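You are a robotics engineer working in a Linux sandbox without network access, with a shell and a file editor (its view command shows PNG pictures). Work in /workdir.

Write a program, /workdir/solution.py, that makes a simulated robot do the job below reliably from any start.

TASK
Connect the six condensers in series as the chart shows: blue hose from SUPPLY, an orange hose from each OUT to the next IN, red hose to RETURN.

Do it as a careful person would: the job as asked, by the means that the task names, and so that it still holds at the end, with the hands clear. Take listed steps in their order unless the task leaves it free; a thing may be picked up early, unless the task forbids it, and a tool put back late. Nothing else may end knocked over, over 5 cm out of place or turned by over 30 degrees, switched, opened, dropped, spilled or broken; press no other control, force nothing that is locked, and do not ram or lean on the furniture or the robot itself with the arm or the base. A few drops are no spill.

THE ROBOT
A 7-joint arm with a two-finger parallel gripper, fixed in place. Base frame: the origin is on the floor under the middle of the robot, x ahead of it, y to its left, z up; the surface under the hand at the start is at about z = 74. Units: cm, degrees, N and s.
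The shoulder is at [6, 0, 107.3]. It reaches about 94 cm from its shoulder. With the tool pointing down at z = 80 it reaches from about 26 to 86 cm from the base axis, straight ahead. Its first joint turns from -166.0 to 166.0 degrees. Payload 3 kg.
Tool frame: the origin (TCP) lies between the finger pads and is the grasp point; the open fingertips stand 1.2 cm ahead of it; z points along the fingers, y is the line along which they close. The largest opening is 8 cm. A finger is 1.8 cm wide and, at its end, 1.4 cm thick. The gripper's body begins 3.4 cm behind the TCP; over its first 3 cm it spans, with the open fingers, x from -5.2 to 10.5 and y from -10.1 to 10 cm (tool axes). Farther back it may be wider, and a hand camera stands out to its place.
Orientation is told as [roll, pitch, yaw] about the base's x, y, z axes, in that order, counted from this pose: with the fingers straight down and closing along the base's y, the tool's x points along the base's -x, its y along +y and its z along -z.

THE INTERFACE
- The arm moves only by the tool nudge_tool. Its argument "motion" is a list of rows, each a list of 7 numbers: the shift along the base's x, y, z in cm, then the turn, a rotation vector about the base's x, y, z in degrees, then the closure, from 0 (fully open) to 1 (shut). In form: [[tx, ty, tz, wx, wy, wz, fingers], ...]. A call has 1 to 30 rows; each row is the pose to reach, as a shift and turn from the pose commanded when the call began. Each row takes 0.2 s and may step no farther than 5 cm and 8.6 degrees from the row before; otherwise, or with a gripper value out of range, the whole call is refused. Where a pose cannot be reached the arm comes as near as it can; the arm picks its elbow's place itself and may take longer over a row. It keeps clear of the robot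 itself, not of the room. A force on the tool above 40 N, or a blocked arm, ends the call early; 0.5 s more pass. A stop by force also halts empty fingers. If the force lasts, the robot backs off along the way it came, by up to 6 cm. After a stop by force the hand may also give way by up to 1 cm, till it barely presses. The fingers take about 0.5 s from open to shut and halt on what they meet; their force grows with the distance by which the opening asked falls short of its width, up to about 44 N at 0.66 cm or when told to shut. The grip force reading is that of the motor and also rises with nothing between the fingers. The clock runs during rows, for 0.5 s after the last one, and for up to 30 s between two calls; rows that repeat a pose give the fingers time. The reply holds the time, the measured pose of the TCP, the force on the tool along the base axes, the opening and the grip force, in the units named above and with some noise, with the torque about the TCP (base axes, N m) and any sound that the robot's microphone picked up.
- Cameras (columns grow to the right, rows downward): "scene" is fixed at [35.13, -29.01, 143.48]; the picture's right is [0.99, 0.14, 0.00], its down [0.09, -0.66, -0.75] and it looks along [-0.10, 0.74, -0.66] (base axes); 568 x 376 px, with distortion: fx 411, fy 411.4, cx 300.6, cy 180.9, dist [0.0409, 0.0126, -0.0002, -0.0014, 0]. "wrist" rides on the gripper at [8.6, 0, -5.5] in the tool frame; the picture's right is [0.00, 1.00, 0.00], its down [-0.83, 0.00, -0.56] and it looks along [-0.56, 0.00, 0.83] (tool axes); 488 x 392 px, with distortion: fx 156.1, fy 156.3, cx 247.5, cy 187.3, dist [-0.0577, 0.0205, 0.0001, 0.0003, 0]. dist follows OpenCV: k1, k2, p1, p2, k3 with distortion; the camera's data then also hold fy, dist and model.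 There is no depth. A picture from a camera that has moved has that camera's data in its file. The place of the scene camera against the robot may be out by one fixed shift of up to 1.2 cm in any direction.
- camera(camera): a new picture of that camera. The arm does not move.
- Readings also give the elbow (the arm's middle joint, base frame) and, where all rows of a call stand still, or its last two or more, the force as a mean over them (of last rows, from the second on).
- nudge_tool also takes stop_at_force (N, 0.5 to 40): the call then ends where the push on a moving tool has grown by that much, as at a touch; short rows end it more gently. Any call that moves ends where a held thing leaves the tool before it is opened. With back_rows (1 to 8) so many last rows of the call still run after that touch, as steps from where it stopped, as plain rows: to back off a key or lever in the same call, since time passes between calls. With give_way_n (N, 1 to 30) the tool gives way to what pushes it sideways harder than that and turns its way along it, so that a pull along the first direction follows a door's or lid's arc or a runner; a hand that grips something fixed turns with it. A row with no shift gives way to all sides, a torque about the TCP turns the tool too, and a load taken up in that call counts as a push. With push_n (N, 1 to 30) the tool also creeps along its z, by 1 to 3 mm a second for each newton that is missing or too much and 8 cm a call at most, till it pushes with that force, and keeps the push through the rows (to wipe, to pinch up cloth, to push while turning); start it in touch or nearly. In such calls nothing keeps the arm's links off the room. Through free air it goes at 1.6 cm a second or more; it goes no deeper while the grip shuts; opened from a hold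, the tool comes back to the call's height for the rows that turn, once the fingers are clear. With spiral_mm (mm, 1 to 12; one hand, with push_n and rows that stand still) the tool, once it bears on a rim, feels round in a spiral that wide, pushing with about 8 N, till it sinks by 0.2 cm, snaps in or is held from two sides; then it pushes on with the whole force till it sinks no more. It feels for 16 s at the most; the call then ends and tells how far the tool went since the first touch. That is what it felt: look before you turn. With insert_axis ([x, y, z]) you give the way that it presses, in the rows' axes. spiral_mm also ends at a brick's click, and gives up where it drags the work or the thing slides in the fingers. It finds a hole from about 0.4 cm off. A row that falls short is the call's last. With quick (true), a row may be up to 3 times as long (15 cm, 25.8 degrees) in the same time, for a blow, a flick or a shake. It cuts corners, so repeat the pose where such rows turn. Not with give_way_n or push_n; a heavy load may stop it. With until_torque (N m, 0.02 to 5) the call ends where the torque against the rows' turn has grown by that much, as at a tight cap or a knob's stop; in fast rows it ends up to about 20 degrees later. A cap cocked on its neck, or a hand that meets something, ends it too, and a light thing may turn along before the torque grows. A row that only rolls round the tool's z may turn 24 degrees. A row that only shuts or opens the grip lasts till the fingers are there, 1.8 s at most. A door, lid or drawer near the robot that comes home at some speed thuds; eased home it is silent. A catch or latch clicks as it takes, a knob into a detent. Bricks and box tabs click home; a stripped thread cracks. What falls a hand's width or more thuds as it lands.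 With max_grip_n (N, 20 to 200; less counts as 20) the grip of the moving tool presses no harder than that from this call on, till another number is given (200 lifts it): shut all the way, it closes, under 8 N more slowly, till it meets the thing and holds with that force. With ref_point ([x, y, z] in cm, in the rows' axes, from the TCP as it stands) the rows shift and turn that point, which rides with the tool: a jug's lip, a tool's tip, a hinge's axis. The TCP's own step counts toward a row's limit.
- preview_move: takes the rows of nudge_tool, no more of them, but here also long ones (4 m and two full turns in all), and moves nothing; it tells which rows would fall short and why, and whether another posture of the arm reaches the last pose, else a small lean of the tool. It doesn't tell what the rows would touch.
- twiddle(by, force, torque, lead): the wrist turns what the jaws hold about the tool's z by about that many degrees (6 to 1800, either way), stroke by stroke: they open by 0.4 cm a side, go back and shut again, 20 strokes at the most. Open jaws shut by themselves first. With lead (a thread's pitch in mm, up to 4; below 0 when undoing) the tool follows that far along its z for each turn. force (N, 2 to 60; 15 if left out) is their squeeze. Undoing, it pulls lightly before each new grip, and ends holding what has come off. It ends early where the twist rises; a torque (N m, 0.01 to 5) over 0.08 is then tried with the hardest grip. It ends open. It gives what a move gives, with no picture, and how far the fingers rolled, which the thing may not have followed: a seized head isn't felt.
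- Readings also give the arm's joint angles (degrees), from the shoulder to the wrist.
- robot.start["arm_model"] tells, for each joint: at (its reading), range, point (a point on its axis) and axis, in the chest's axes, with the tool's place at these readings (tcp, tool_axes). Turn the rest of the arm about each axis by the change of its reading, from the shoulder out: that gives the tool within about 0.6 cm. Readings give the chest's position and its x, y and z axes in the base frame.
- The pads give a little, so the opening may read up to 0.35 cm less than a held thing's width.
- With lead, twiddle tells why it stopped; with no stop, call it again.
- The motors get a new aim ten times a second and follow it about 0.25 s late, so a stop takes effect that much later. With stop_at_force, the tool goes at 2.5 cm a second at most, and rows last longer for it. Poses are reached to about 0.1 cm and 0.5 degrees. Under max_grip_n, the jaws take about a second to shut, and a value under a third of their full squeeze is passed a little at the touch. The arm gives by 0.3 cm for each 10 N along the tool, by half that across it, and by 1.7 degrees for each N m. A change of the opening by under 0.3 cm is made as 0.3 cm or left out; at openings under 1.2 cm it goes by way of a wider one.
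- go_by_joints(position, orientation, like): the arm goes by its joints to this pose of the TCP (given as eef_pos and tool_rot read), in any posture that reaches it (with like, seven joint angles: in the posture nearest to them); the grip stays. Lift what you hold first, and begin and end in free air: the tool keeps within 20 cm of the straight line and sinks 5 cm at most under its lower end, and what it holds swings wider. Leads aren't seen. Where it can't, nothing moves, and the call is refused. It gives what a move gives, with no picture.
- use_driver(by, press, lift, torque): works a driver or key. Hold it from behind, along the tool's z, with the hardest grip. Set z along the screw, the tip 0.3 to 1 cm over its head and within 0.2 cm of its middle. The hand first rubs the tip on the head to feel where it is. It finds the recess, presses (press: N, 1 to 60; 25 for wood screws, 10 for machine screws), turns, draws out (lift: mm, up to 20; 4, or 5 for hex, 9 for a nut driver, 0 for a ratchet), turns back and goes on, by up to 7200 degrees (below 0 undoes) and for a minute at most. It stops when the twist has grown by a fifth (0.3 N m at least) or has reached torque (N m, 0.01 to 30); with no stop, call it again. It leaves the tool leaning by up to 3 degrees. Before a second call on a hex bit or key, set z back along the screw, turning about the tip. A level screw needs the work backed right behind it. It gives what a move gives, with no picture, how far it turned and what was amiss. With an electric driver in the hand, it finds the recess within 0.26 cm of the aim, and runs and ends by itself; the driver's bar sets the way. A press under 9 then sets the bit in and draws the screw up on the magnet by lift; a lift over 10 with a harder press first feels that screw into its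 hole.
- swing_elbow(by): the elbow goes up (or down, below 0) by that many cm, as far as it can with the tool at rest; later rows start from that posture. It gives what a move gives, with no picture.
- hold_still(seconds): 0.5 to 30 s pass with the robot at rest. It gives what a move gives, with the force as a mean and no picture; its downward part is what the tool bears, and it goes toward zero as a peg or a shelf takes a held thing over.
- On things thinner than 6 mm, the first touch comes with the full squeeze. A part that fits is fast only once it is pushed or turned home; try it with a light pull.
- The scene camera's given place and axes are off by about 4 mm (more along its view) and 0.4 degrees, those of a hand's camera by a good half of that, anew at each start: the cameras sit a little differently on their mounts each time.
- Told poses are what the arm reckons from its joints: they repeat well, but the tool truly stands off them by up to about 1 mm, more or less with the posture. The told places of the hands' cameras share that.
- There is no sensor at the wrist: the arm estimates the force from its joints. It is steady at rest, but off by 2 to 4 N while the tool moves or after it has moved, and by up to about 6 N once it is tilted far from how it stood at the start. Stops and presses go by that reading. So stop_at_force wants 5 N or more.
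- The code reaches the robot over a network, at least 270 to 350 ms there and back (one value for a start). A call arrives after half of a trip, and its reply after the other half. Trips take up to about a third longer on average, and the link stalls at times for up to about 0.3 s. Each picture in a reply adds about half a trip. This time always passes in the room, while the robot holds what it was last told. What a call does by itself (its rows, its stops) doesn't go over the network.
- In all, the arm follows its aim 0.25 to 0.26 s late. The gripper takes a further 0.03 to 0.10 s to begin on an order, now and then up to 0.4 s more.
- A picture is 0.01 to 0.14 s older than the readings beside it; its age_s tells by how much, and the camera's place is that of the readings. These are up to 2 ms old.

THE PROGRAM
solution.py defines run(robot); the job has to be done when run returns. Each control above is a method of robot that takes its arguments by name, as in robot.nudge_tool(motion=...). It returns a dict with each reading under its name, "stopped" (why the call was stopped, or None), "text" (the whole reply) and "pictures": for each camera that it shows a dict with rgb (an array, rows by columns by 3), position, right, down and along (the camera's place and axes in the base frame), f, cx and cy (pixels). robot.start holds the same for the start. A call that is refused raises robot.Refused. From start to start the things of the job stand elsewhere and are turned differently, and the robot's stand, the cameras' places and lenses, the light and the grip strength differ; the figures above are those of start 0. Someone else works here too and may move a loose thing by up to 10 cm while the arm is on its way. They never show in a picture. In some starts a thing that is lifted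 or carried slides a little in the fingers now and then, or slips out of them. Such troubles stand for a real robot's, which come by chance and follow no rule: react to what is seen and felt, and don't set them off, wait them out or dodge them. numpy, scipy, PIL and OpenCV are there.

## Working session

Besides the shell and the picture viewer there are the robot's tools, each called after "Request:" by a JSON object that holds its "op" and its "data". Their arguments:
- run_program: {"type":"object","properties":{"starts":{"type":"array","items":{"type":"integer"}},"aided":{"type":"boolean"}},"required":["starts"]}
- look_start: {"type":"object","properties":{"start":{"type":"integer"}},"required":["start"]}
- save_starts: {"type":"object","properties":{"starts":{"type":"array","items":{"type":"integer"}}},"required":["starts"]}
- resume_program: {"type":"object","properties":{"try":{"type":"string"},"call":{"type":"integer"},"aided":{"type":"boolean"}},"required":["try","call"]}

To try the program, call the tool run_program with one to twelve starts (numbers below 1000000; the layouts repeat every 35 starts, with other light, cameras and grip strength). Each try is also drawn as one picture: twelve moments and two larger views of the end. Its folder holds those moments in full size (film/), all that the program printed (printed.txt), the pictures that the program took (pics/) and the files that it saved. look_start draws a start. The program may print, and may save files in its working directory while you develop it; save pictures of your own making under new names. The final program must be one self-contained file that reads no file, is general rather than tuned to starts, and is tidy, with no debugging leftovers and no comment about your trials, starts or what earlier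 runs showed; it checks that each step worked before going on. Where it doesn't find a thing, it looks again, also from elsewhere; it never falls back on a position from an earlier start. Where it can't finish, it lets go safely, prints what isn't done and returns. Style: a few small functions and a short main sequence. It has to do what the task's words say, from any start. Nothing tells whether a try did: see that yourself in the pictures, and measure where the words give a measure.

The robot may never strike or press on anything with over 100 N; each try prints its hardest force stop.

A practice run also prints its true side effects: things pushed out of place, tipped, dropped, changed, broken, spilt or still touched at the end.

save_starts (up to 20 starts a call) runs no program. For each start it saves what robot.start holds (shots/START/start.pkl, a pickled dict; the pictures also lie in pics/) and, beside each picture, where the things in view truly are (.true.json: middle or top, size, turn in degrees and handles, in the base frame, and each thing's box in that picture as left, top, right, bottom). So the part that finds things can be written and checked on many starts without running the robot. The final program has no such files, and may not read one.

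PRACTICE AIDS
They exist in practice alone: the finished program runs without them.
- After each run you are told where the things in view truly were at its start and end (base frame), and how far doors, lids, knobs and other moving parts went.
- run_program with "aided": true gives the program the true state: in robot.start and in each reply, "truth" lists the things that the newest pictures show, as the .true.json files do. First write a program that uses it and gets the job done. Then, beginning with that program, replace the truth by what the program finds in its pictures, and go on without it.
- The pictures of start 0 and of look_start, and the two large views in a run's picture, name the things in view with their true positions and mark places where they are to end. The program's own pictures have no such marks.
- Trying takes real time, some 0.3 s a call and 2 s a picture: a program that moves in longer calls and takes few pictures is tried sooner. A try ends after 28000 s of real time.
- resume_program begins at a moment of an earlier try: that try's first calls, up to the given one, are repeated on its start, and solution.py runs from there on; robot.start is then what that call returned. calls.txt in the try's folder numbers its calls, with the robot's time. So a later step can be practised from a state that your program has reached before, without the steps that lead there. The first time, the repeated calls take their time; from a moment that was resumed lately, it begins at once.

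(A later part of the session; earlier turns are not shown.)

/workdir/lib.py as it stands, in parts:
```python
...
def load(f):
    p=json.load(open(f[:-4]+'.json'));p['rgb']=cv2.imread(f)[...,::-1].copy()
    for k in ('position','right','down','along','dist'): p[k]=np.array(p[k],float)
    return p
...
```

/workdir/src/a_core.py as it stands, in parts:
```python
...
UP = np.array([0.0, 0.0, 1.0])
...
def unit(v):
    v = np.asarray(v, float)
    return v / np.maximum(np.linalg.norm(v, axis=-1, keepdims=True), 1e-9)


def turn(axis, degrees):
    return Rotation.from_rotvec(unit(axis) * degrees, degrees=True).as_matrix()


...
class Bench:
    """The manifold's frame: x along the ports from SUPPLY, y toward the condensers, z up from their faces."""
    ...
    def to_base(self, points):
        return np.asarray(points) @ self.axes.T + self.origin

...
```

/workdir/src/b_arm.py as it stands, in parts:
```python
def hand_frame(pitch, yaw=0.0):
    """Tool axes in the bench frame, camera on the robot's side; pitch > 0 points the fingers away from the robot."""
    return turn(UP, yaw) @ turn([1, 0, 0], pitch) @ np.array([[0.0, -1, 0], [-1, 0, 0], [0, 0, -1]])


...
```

View /workdir/v/a.png

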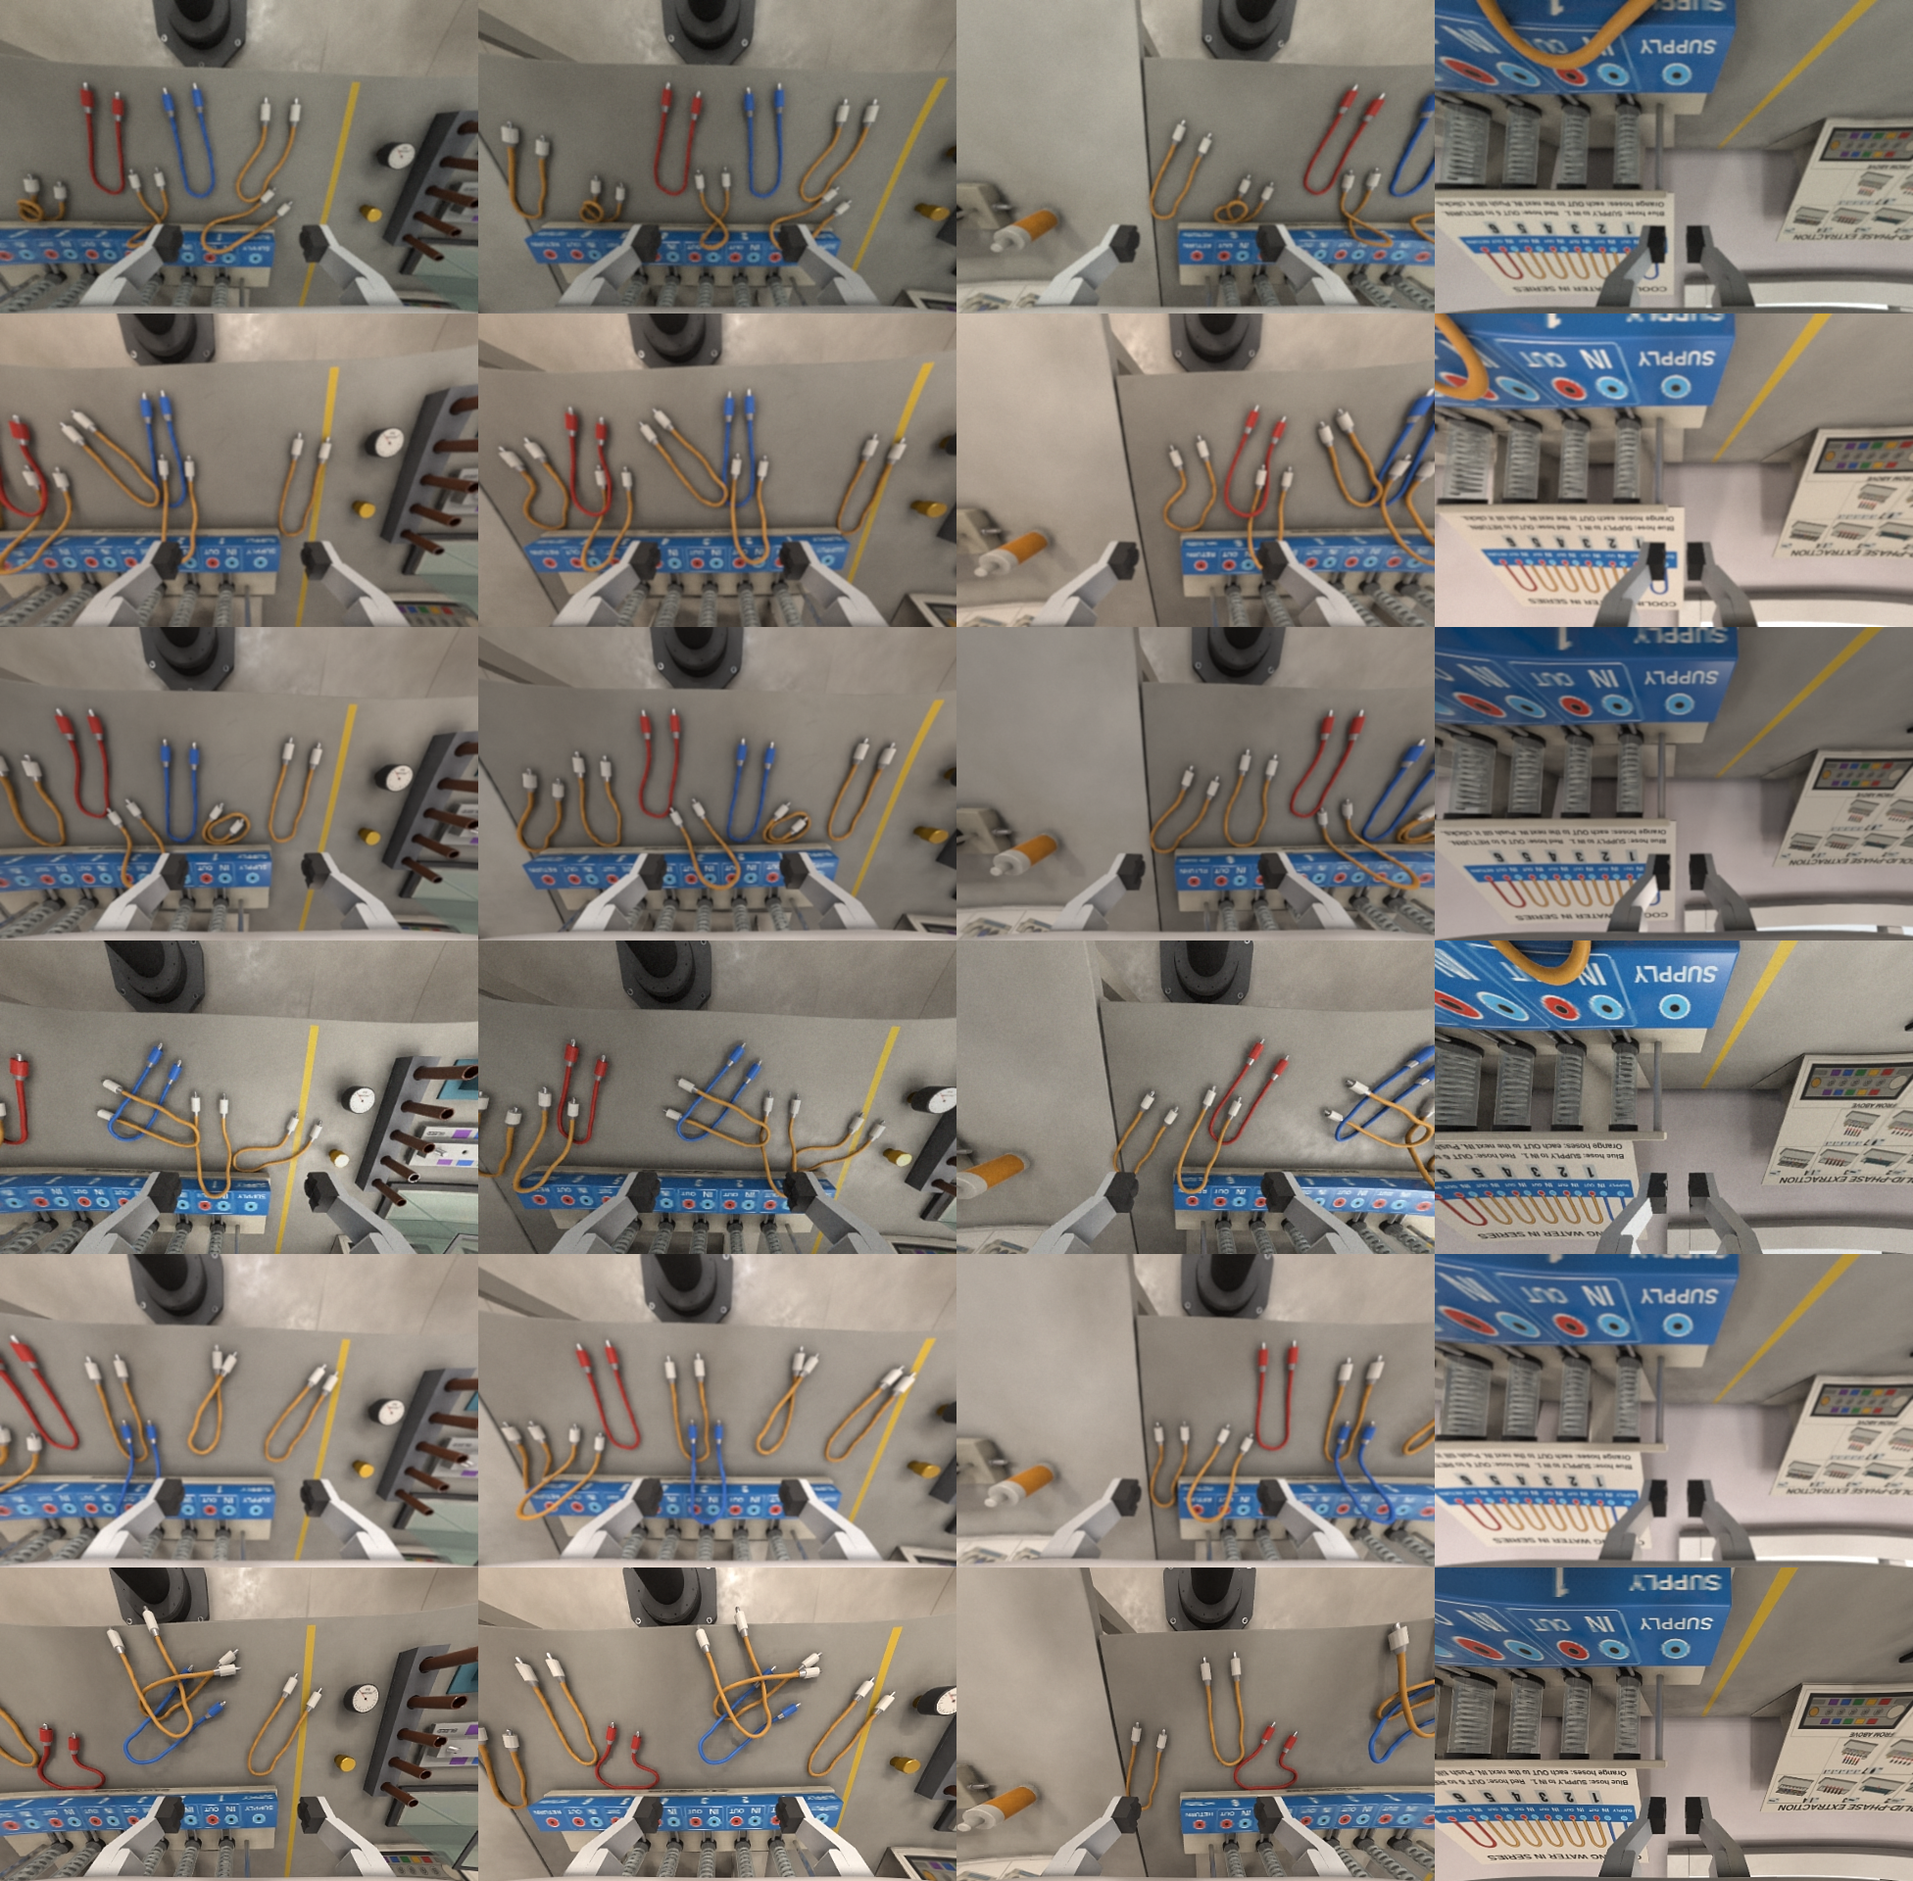

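```bash
cd /workdir && cat > kin.py <<'EOF'
exec(open('src/a_core.py').read()); exec(open('src/b_arm.py').read())
import pickle
M=pickle.load(open('shots/0/start.pkl','rb'))['arm_model']
AX=np.array(M['axis']);PT=np.array(M['point'])+[0,0,107.3];Q0=np.array(M['at']);RG=np.array(M['range'])
def fk(q):
    R=np.eye(3);t=np.zeros(3);P=[];A=[]
    for i in range(7):
        P.append(R@PT[i]+t);A.append(R@AX[i])
        r=turn(AX[i],q[i]-Q0[i]); t=t+R@(PT[i]-r@PT[i]); R=R@r
    return R@(np.array(M['tcp'])+[0,0,107.3])+t,R@np.array(M['tool_axes']).T,np.array(P),np.array(A)
def swivel(q):
    p,R,P,A=fk(q); w=unit(P[5]-P[1]); up=unit(UP-w*(w@UP)); left=np.cross(up,w); e=P[3]-P[1]
    return np.degrees(np.arctan2(e@left,e@up))
def ik(p,R,sw,q):
    def f(q):
        a,B,_,_=fk(q); return np.r_[a-p,Rotation.from_matrix(B@R.T).as_rotvec()*30,(swivel(q)-sw)*.2]
    r=least_squares(f,q,max_nfev=40); return r.x,np.abs(r.fun).max()
def margin(q): return np.minimum(q-RG[:,0],RG[:,1]-q)
if __name__=='__main__':
  for name,b in (('0',Bench([16.25,64.8,78.8],-43.9)),('19',Bench([17,81.4,78.8],-44.9)),('12',Bench([46.5,51.9,78.8],-46.3)),('2',Bench([69.6,46,78.8],-91.6))):
    for sw in (45,65):
      for u in (0,24,47.6):
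        p=b.to_base([u,-12,10]); h=np.degrees(np.arctan2(p[1],p[0]-6))
        q=np.array([h+50,45,-60,120,45,60,h-b.yaw-90-30.]); s=''
        for pos,pitch in (([u,-15,-3.3],-38),([u,-12,10],0),([u,-8,11],18),([u,-4,11],35),([u,-1,11],52),([u,-1,1.5],52)):
            q,e=ik(b.to_base(pos),b.axes@hand_frame(pitch),sw,q)
            if pitch in(-38,52) and pos[2]<5: s+=f' {q.round().astype(int)} m{margin(q).min():.0f} ez{fk(q)[2][3][2]:.0f}'+(' X' if e>.05 else '')
        print(name,sw,u,s)
EOF
python3 kin.py
```

```text
0 45 0  [126  63 -52  97  62  91   2] m36 ez117 [137  69 -47  97 134 -10 -58] m23 ez113 X
0 45 24  [118  56 -56 121  52  81 -22] m43 ez121 [ 130   55  -57  128  174   22 -117] m-10 ez122
0 45 47.6  [ 94  56 -56 124  40  71 -40] m43 ez121 [ 104   52  -60  138  155   48 -122] m9 ez123
0 65 0  [134  77 -67  96  77 104  -2] m22 ez111 [150  82 -58 108 106   5 -16] m14 ez108
0 65 24  [128  73 -68 119  65  96 -29] m26 ez114 [143  74 -63 130 160  26 -84] m4 ez113
0 65 47.6  [103  73 -66 122  55  84 -50] m26 ez113 [ 115   70  -66  140  157   56 -104] m7 ez115
19 45 0  [83 84 -1 27 23 99 35] m15 ez102 X [117  72 -46  80 -17   8  82] m27 ez111
19 45 24  [104  67 -49  85  53  94  -5] m32 ez115 [116  67 -48  91 158   1 -97] m6 ez114
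19 45 47.6  [ 92  62 -52  99  42  85 -26] m37 ez117 [ 104   59  -53  114  156   28 -111] m8 ez119
19 65 0  [ 95  89 -50  27  71 106  29] m10 ez103 X [ 103  112 -115   27   80   47   55] m-13 ez99 X
19 65 24  [112  79 -66  83  68 105 -10] m20 ez110 [129  82 -60  98 132  12 -53] m17 ez108
19 65 47.6  [100  77 -66  97  57  97 -33] m22 ez111 [116  76 -64 116 153  36 -89] m11 ez112
12 45 0  [ 96  63 -52  98  46  88 -20] m36 ez117 [ 109   60  -52  110  160   20 -109] m4 ez119
12 45 24  [ 74  64 -51  97  34  81 -36] m35 ez117 [  85   58  -54  115  146   42 -114] m18 ez120
12 45 47.6  [ 42  73 -47  69  24  85 -44] m26 ez111 [  51   64  -50   96  129   53 -113] m35 ez116
12 65 0  [105  77 -66  96  61  99 -27] m22 ez111 [121  77 -63 113 152  28 -82] m12 ez111
12 65 24  [ 83  78 -65  95  50  91 -45] m21 ez111 [ 96  75 -65 118 150  51 -99] m14 ez112
12 65 47.6  [ 49  84 -64  68  42  91 -52] m15 ez107 [  61   78  -65   98  139   63 -104] m21 ez110
2 45 0  [ 57  79 -45  50  64 102  21] m20 ez108 [ 75  68 -48  90 -30   4  94] m25 ez114
2 45 24  [ 62  63 -51  95  53  91  -9] m36 ez117 [  73   63  -51  100  169    5 -109] m-5 ez117
2 45 47.6  [ 47  60 -53 107  42  82 -29] m39 ez119 [  59   57  -55  121  158   32 -114] m6 ez121
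2 65 0  [ 63  87 -64  49  82 109  19] m12 ez105 [ 87  86 -59  87  54   9  32] m13 ez106
2 65 24  [ 71  77 -66  93  68 103 -15] m22 ez111 [ 87  80 -61 106 141  14 -62] m19 ez109
2 65 47.6  [ 57  76 -66 105  57  94 -37] m23 ez112 [ 71  74 -64 123 155  39 -93] m9 ez112
```

```bash
cd /workdir; ls; cat src/a_core.py; cat src/b_arm.py; cat src/z_debug.py; cat e5.py
```

```text
base.py
e1.py
e2.py
e3.py
e4.py
e5.py
kin.py
lib.py
m1.py
m2.py
m3.py
pics
runs
sheet.py
shots
solution.py
src
start0
t1.py
v
"""Connect six condensers in series: blue hose, five orange hoses, red hose."""
import cv2
import numpy as np
from scipy.optimize import least_squares
from scipy.spatial.transform import Rotation

UP = np.array([0.0, 0.0, 1.0])
TOOL_DOWN = np.diag([-1.0, 1.0, -1.0])
TABLE = 74.0
PORT_HEIGHT = 4.8
PORTS = np.array([0] + [4.7 + 7 * k + d for k in range(6) for d in (0, 3.2)] + [47.6])


def unit(v):
    v = np.asarray(v, float)
    return v / np.maximum(np.linalg.norm(v, axis=-1, keepdims=True), 1e-9)


def turn(axis, degrees):
    return Rotation.from_rotvec(unit(axis) * degrees, degrees=True).as_matrix()


def angle(a, b):
    return np.degrees(np.arccos(np.clip(np.sum(unit(a) * unit(b), -1), -1, 1)))


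class Bench:
    """The manifold's frame: x along the ports from SUPPLY, y toward the condensers, z up from their faces."""

    def __init__(self, origin, yaw):
        self.origin, self.yaw, self.axes = np.array(origin, float), yaw, turn(UP, yaw)

    def to_base(self, points):
        return np.asarray(points) @ self.axes.T + self.origin

    def from_base(self, points):
        return (np.asarray(points) - self.origin) @ self.axes


class View:
    """A picture with its camera; `mount` corrects the told place, `bench` sets the frame."""

    def __init__(self, picture, bench=None, mount=np.zeros(6)):
        self.picture = picture
        self.log = np.log(picture["rgb"].astype(np.float32) + 10)
        tint = self.log[:300] - self.log[:300].mean(2, keepdims=True)
        self.log -= np.median(tint.reshape(-1, 3), 0)
        self.place(bench, mount)

    def place(self, bench, mount):
        told = np.array([self.picture[k] for k in ("right", "down", "along")], float)
        self.axes = Rotation.from_rotvec(mount[3:], degrees=True).as_matrix() @ told
        self.eye = self.picture["position"] + mount[:3] @ told
        if bench is not None:
            self.axes, self.eye = self.axes @ bench.axes, bench.from_base(self.eye)
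        return self

    def pixels(self, points):
        p = self.picture
        k1, k2, p1, p2, k3 = p.get("dist", np.zeros(5))
        c = (points - self.eye) @ self.axes.T
        depth = np.maximum(c[..., 2], 0.3 * np.hypot(c[..., 0], c[..., 1]) + 1e-6)
        x, y = c[..., 0] / depth, c[..., 1] / depth
        r = x * x + y * y
        gain = 1 + r * (k1 + r * (k2 + r * k3))
        return np.stack([p["f"] * (x * gain + 2 * p1 * x * y + p2 * (r + 2 * x * x)) + p["cx"],
                         p.get("fy", p["f"]) * (y * gain + p1 * (r + 2 * y * y) + 2 * p2 * x * y) + p["cy"]], -1)

    def sample(self, image, points):
        """The image's values where the points show; zero outside the picture."""
        at = self.pixels(points).astype(np.float32).reshape(-1, 2)
        rows = np.pad(at, ((0, -len(at) % 1024), (0, 0))).reshape(-1, 1024, 2)
        got = cv2.remap(image, rows, None, cv2.INTER_LINEAR)
        return got.reshape(-1, *image.shape[2:])[:len(at)].reshape(*points.shape[:-1], *image.shape[2:])


def plane(xs, ys, z):
    x, y = np.meshgrid(xs, ys)
    return np.dstack([x, y, np.full(x.shape, float(z))])


def find_manifold(pictures):
    """Rough frame of the blue bar with its seven red ports, or None."""
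    cells = np.arange(-100, 100, 0.4)
    top = plane(cells, cells, TABLE + PORT_HEIGHT)
    blue = red = 0
    for view in map(View, pictures):
        r, g, b = cv2.split(view.log)
        bluish = view.sample(np.clip((b - r) / 0.5, 0, 1), top)
        warm = view.sample(r - g, top)
        spots = cv2.GaussianBlur(warm, (0, 0), 1.2) - cv2.GaussianBlur(warm, (0, 0), 4)
        blue, red = np.maximum(blue, bluish), red + np.clip(spots / 0.3, -1, 1) * cv2.blur(bluish, (11, 11))
    x, y = np.meshgrid(*[np.arange(-75, 76) * 0.4] * 2)
    best = (0.0, None)
    for yaw in np.arange(-180, 180, 1.5):
        along, back = turn(UP, yaw).T[:2]
        u, n = x * along[0] + y * along[1], x * back[0] + y * back[1]
        bar = (abs(u) < 26.8) & (abs(n + 0.6) < 2.5)
        rim = (abs(u) < 30) & (abs(n + 0.6) < 7) & ~bar
        dots = np.hypot(abs(u[..., None] + PORTS[-1] / 2 - PORTS[[2, 4, 6, 8, 10, 12, 13]]).min(-1), n) < 0.6
        score = np.maximum(cv2.filter2D(blue, -1, bar / bar.sum() - rim / rim.sum()), 0)
        score *= cv2.filter2D(red, -1, dots / dots.sum()) * (top @ back > 30) * (np.hypot(*top.T[:2]).T < 95)
        at = np.unravel_index(score.argmax(), score.shape)
        if score[at] > best[0]:
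            best = (score[at], Bench(top[at] - PORTS[-1] / 2 * along, yaw))
    print('manifold score', best[0])  # DEBUG
    return best[1] if best[0] > 0.05 else None


def spot_port(view, port, reach):
    """The pixel at which a port's ring shows, sought within `reach` of its expected place, or None."""
    step = 0.05
    ring = np.hypot(*np.meshgrid(*[np.arange(-27, 28) * step] * 2))
    pattern = (ring < 1.06) * (1.0 if port % 2 == 0 and port or port == 13 else 0.6)
    pattern[(ring > 0.92) & (ring < 1.06)], pattern[ring < 0.28] = 1.1, 0
    cells = np.arange(-27 - int(reach / step), 28 + int(reach / step)) * step
    patch = view.sample(view.picture["rgb"][..., 0].astype(np.float32), plane(PORTS[port] + cells, cells, 0))
    match = cv2.matchTemplate(patch, cv2.GaussianBlur(pattern.astype(np.float32), (0, 0), 1.6), cv2.TM_CCOEFF_NORMED)
    i, j = np.unravel_index(match.argmax(), match.shape)
    if match[i, j] < 0.8 or patch.min() == 0 or not (0 < i < len(match) - 1 and 0 < j < len(match) - 1):
        return None
    peak = [(m[0] - m[2]) / (2 * (m[0] - 2 * m[1] + m[2]) - 1e-9) for m in (match[i, j - 1:j + 2], match[i - 1:i + 2, j])]
    return view.pixels(np.array([PORTS[port] + cells[j + 27] + peak[0] * step, cells[i + 27] + peak[1] * step, 0]))


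def calibrate(views, bench):
    """Fit the manifold's frame and the wrist camera's true mount to the port rings in all views."""
    x = np.r_[bench.origin, bench.yaw, np.zeros(6)]
    for reach in (1.5, 0.6, 0.3):
        seen = []
        for view in views:
            view.place(Bench(x[:3], x[3]), x[4:])
            spots = {k: spot_port(view, k, reach) for k in range(14) if np.linalg.norm([PORTS[k], 0, 0] - view.eye) < 30}
            spots = {k: s for k, s in spots.items() if s is not None}
            if spots:
                seen.append((view, np.outer(PORTS[list(spots)], [1, 0, 0]), np.array(list(spots.values()))))
        if sum(len(s[1]) for s in seen) < 2 * len(views):
            return None

        def misfit(x):
            errors = [(v.place(Bench(x[:3], x[3]), x[4:]).pixels(p) - s).ravel() for v, p, s in seen]
            return np.concatenate(errors + [x[4:] / 0.25 * 0.3])

        x = least_squares(misfit, x, loss="soft_l1", f_scale=0.5).x
    print('calib', [len(s[1]) for s in seen], x.round(3).tolist(), 'rms', np.sqrt(np.mean(misfit(x)[:-6] ** 2)).round(3))  # DEBUG
    return Bench(x[:3], x[3]), x[4:]


def hand_frame(pitch, yaw=0.0):
    """Tool axes in the bench frame, camera on the robot's side; pitch > 0 points the fingers away from the robot."""
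    return turn(UP, yaw) @ turn([1, 0, 0], pitch) @ np.array([[0.0, -1, 0], [-1, 0, 0], [0, 0, -1]])


class Arm:
    """The robot, driven in the bench frame."""

    def __init__(self, robot, bench):
        self.robot, self.bench, self.mount, self.reply = robot, bench, np.zeros(6), robot.start
        self.opening = robot.start["finger_gap"]

    @property
    def at(self):
        return self.bench.from_base(self.reply["eef_pos"])

    @property
    def frame(self):
        return self.bench.axes.T @ Rotation.from_euler("xyz", self.reply["tool_rot"], degrees=True).as_matrix() @ TOOL_DOWN

    @property
    def force(self):
        return np.array(self.reply.get("mean force", self.reply["wrist_force"])) @ self.bench.axes

    def go(self, *stops, opening=None, step=3.0, rest=0, **options):
        """Move through stops, each a point or a (point, frame) pair; True if nothing stopped the move."""
        self.opening = self.opening if opening is None else opening
        path = [(self.at, self.frame)]
        for stop in stops or [self.at]:
            (p0, r0), (p1, r1) = path[-1], stop if isinstance(stop, tuple) else (stop, path[-1][1])
            spin = Rotation.from_matrix(r1 @ r0.T).as_rotvec()
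            count = int(max(np.linalg.norm(p1 - p0) / step, np.degrees(np.linalg.norm(spin)) / 7)) + 1
            path += [(p0 + (p1 - p0) * s, Rotation.from_rotvec(spin * s).as_matrix() @ r0)
                     for s in np.arange(1, count + 1) / count]
        path += path[-1:] * rest
        for first in range(0, len(path) - 1, 30):
            (p0, r0), grip = path[first], float(np.clip(1 - self.opening / 8, 0, 1))
            rows = [[*self.bench.axes @ (p - p0), *self.bench.axes @ Rotation.from_matrix(r @ r0.T).as_rotvec(degrees=True), grip]
                    for p, r in path[first + 1:first + 31]]
            self.reply = self.robot.nudge_tool(motion=np.array(rows).tolist(), **options)
            trace(self, path[-1])  # DEBUG
            if self.reply["stopped"]:
                return False
        return True

    def look(self):
        shot = self.robot.camera(camera="wrist")
        keep(self, shot)  # DEBUG
        return View(shot["pictures"]["wrist"], self.bench, self.mount)

    def look_from(self, point, frame, **options):
        self.go((np.array(point, float), frame), rest=1, **options)
        return self.look()


import pickle, time
LOG = []
def f1(v, k=2): return np.round(np.asarray(v, float), k).tolist()
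def trace(arm, goal):
    r = arm.reply; e = np.linalg.norm(arm.at - goal[0]); a = np.degrees(Rotation.from_matrix(arm.frame @ goal[1].T).magnitude())
    with open('trace.txt', 'a') as f:
        print('t', r['time_s'], 'at', f1(arm.at), 'z', f1(arm.frame[:, 2]), 'err %.2f %.1f' % (e, a), 'F', f1(arm.force, 1), 'gap', r['finger_gap'], 'q', f1(r['joint angles'], 0), r.get('heard') or '', r['stopped'] or '', file=f)
def keep(arm, shot):
    p = shot['pictures']['wrist']
    LOG.append(dict(position=np.array(p['position']), truth=shot.get('truth'), origin=arm.bench.origin, yaw=arm.bench.yaw, mount=arm.mount, at=arm.at, frame=arm.frame, gap=arm.reply['finger_gap'], t=arm.reply['time_s']))
    pickle.dump(LOG, open('log.pkl', 'wb'))
    with open('trace.txt', 'a') as f:
        print('   pic', len(LOG) - 1, file=f)


def run(robot):
    t0=time.time()
    arm=Arm(robot,find_manifold(robot.start['pictures'].values()))
    arm.go(np.r_[arm.at[:2],max(arm.at[2],22)])
    arm.go((np.array([4,-16,22.]),hand_frame(0)))
    views=[arm.look_from([u,-13,13],hand_frame(-15)) for u in (2,17,32,47)]
    views+=[arm.look_from(p,hand_frame(*a)) for p,a in (([40,-3,11],(5,25)),([24,-3,12],(45,0)),([8,-3,11],(5,-25)))]
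    bench=find_manifold([v.picture for v in views[:4]])
    print(arm.bench.origin,arm.bench.yaw,bench.origin,bench.yaw)
    arm.bench,arm.mount=calibrate(views,bench)
    print('t',arm.reply['time_s'],time.time()-t0)
    for u in (0,16,32,47.6):
        arm.go((np.array([u,-15,10.]),hand_frame(-38)),opening=1.3)
        arm.go((np.array([u,-8,14.]),hand_frame(0)))
        arm.go((np.array([u,-1,12.]),hand_frame(52)))
        if u in(0,47.6): arm.look()
        arm.go(np.array([u,-1,8.]))
        arm.go(np.array([u,-4,14.]))
    print('t',arm.reply['time_s'],time.time()-t0)
```

```bash
cd /workdir; cat lib.py; cat sheet.py; cat kin.py; ls runs; ls runs/011_start0 runs/011_start0/pics
```

```text
import numpy as np, cv2, json, pickle, glob, os
def Kof(p): return np.array([[p['f'],0,p['cx']],[0,p['fy'],p['cy']],[0,0,1.]])
def Rof(p): return np.array([p['right'],p['down'],p['along']],float)
def rays(p,uv):
    uv=np.asarray(uv,float).reshape(-1,1,2)
    n=cv2.undistortPointsIter(uv,Kof(p),np.array(p['dist'],float),None,None,(3,50,1e-9)).reshape(-1,2)
    d=np.c_[n,np.ones(len(n))]@Rof(p)
    return d/np.linalg.norm(d,axis=1)[:,None]
def proj(p,X):
    X=np.asarray(X,float); c=(X-np.array(p['position']))@Rof(p).T
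    x=c[...,0]/c[...,2]; y=c[...,1]/c[...,2]; k1,k2,p1,p2,k3=p['dist']
    r=x*x+y*y; g=1+k1*r+k2*r*r+k3*r**3
    return np.stack([p['f']*(x*g+2*p1*x*y+p2*(r+2*x*x))+p['cx'],p['fy']*(y*g+p1*(r+2*y*y)+2*p2*x*y)+p['cy']],-1)
def tri(obs):
    A=np.zeros((3,3));b=np.zeros(3)
    for p,uv in obs:
        d=rays(p,uv)[0];M=np.eye(3)-np.outer(d,d);A+=M;b+=M@np.array(p['position'])
    X=np.linalg.solve(A,b)
    return X,[float(np.linalg.norm(proj(p,X)-uv).round(2)) for p,uv in obs]
def onz(p,uv,z):
    d=rays(p,uv);o=np.array(p['position']);return o+d*((z-o[2])/d[:,2])[:,None]
def load(f):
    p=json.load(open(f[:-4]+'.json'));p['rgb']=cv2.imread(f)[...,::-1].copy()
    for k in ('position','right','down','along','dist'): p[k]=np.array(p[k],float)
    return p
def save(f,rgb,s=1):
    if s!=1: rgb=cv2.resize(rgb,None,fx=s,fy=s,interpolation=cv2.INTER_CUBIC)
    cv2.imwrite(f,rgb[...,::-1] if rgb.ndim==3 else rgb)
def grid(ims,n):
    h=max(i.shape[0] for i in ims);w=max(i.shape[1] for i in ims)
    ims=[np.pad(i,((0,h-i.shape[0]),(0,w-i.shape[1]),(0,0))) for i in ims]
    while len(ims)%n: ims.append(np.zeros_like(ims[0]))
    return np.vstack([np.hstack(ims[i:i+n]) for i in range(0,len(ims),n)])
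import sys
from lib import *
d=sys.argv[1]; cam=sys.argv[2]; n=int(sys.argv[3]); s=float(sys.argv[4])
fs=sorted(glob.glob(f'{d}/pics/*{cam}.png'))
if len(sys.argv)>5:
    a=sys.argv[5]
    if ':' in a:
        lo,hi=map(int,a.split(':')); fs=[f for f in fs if lo<=int(os.path.basename(f).split('_')[0])<=hi]
    else:
        ids=list(map(int,a.split(','))); fs=[f for f in fs if int(os.path.basename(f).split('_')[0]) in ids]
crop=list(map(int,sys.argv[6].split(','))) if len(sys.argv)>6 else None
ims=[]
for f in fs:
    im=cv2.imread(f)[...,::-1]
    if crop: im=im[crop[1]:crop[3],crop[0]:crop[2]]
    elif 'wrist' in f: im=im[:320]
    im=cv2.resize(im,None,fx=s,fy=s,interpolation=cv2.INTER_CUBIC if s>1 else cv2.INTER_AREA)
    cv2.putText(im,os.path.basename(f).split('_')[0],(3,14),0,.5,(255,255,0),1); ims.append(im)
save('v/a.png' if cam!='scene' else 'v/b.png',grid(ims,n))
exec(open('src/a_core.py').read()); exec(open('src/b_arm.py').read())
import pickle
M=pickle.load(open('shots/0/start.pkl','rb'))['arm_model']
AX=np.array(M['axis']);PT=np.array(M['point'])+[0,0,107.3];Q0=np.array(M['at']);RG=np.array(M['range'])
def fk(q):
    R=np.eye(3);t=np.zeros(3);P=[];A=[]
    for i in range(7):
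        P.append(R@PT[i]+t);A.append(R@AX[i])
        r=turn(AX[i],q[i]-Q0[i]); t=t+R@(PT[i]-r@PT[i]); R=R@r
    return R@(np.array(M['tcp'])+[0,0,107.3])+t,R@np.array(M['tool_axes']).T,np.array(P),np.array(A)
def swivel(q):
    p,R,P,A=fk(q); w=unit(P[5]-P[1]); up=unit(UP-w*(w@UP)); left=np.cross(up,w); e=P[3]-P[1]
    return np.degrees(np.arctan2(e@left,e@up))
def ik(p,R,sw,q):
    def f(q):
        a,B,_,_=fk(q); return np.r_[a-p,Rotation.from_matrix(B@R.T).as_rotvec()*30,(swivel(q)-sw)*.2]
    r=least_squares(f,q,max_nfev=40); return r.x,np.abs(r.fun).max()
def margin(q): return np.minimum(q-RG[:,0],RG[:,1]-q)
if __name__=='__main__':
  for name,b in (('0',Bench([16.25,64.8,78.8],-43.9)),('19',Bench([17,81.4,78.8],-44.9)),('12',Bench([46.5,51.9,78.8],-46.3)),('2',Bench([69.6,46,78.8],-91.6))):
    for sw in (45,65):
      for u in (0,24,47.6):
        p=b.to_base([u,-12,10]); h=np.degrees(np.arctan2(p[1],p[0]-6))
        q=np.array([h+50,45,-60,120,45,60,h-b.yaw-90-30.]); s=''
        for pos,pitch in (([u,-15,-3.3],-38),([u,-12,10],0),([u,-8,11],18),([u,-4,11],35),([u,-1,11],52),([u,-1,1.5],52)):
            q,e=ik(b.to_base(pos),b.axes@hand_frame(pitch),sw,q)
            if pitch in(-38,52) and pos[2]<5: s+=f' {q.round().astype(int)} m{margin(q).min():.0f} ez{fk(q)[2][3][2]:.0f}'+(' X' if e>.05 else '')
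        print(name,sw,u,s)
002_start1
004_start0
005_start0
006_start0
007_start0
008_start0
009_start0
010_start0
011_start0
011_start12
011_start13
011_start19
011_start2
011_start21
011_start23
011_start4
011_start5
011_start6
011_start8
011_start9
runs/011_start0:
calls.txt
film
film.png
log.pkl
pics
printed.txt
solution.py
trace.txt

runs/011_start0/pics:
000_scene.json
000_scene.png
000_wrist.json
000_wrist.png
005_wrist.json
005_wrist.png
008_wrist.json
008_wrist.png
010_wrist.json
010_wrist.png
013_wrist.json
013_wrist.png
015_wrist.json
015_wrist.png
018_wrist.json
018_wrist.png
020_wrist.json
020_wrist.png
026_wrist.json
026_wrist.png
047_wrist.json
047_wrist.png
```

View /workdir/start0/pics/000_scene.png

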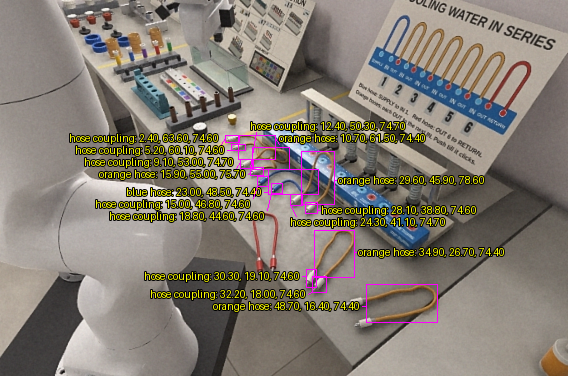

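View /workdir/start0/pics/000_wrist.png

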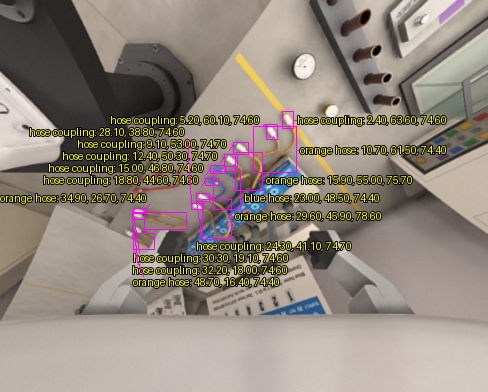

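```bash
cd /workdir; python3 sheet.py runs/011_start0 wrist 2 1.9 5,8,10,13; cp v/a.png v/c.png; python3 sheet.py runs/011_start19 wrist 2 1.9 5:14
```

```text
(no output)
```

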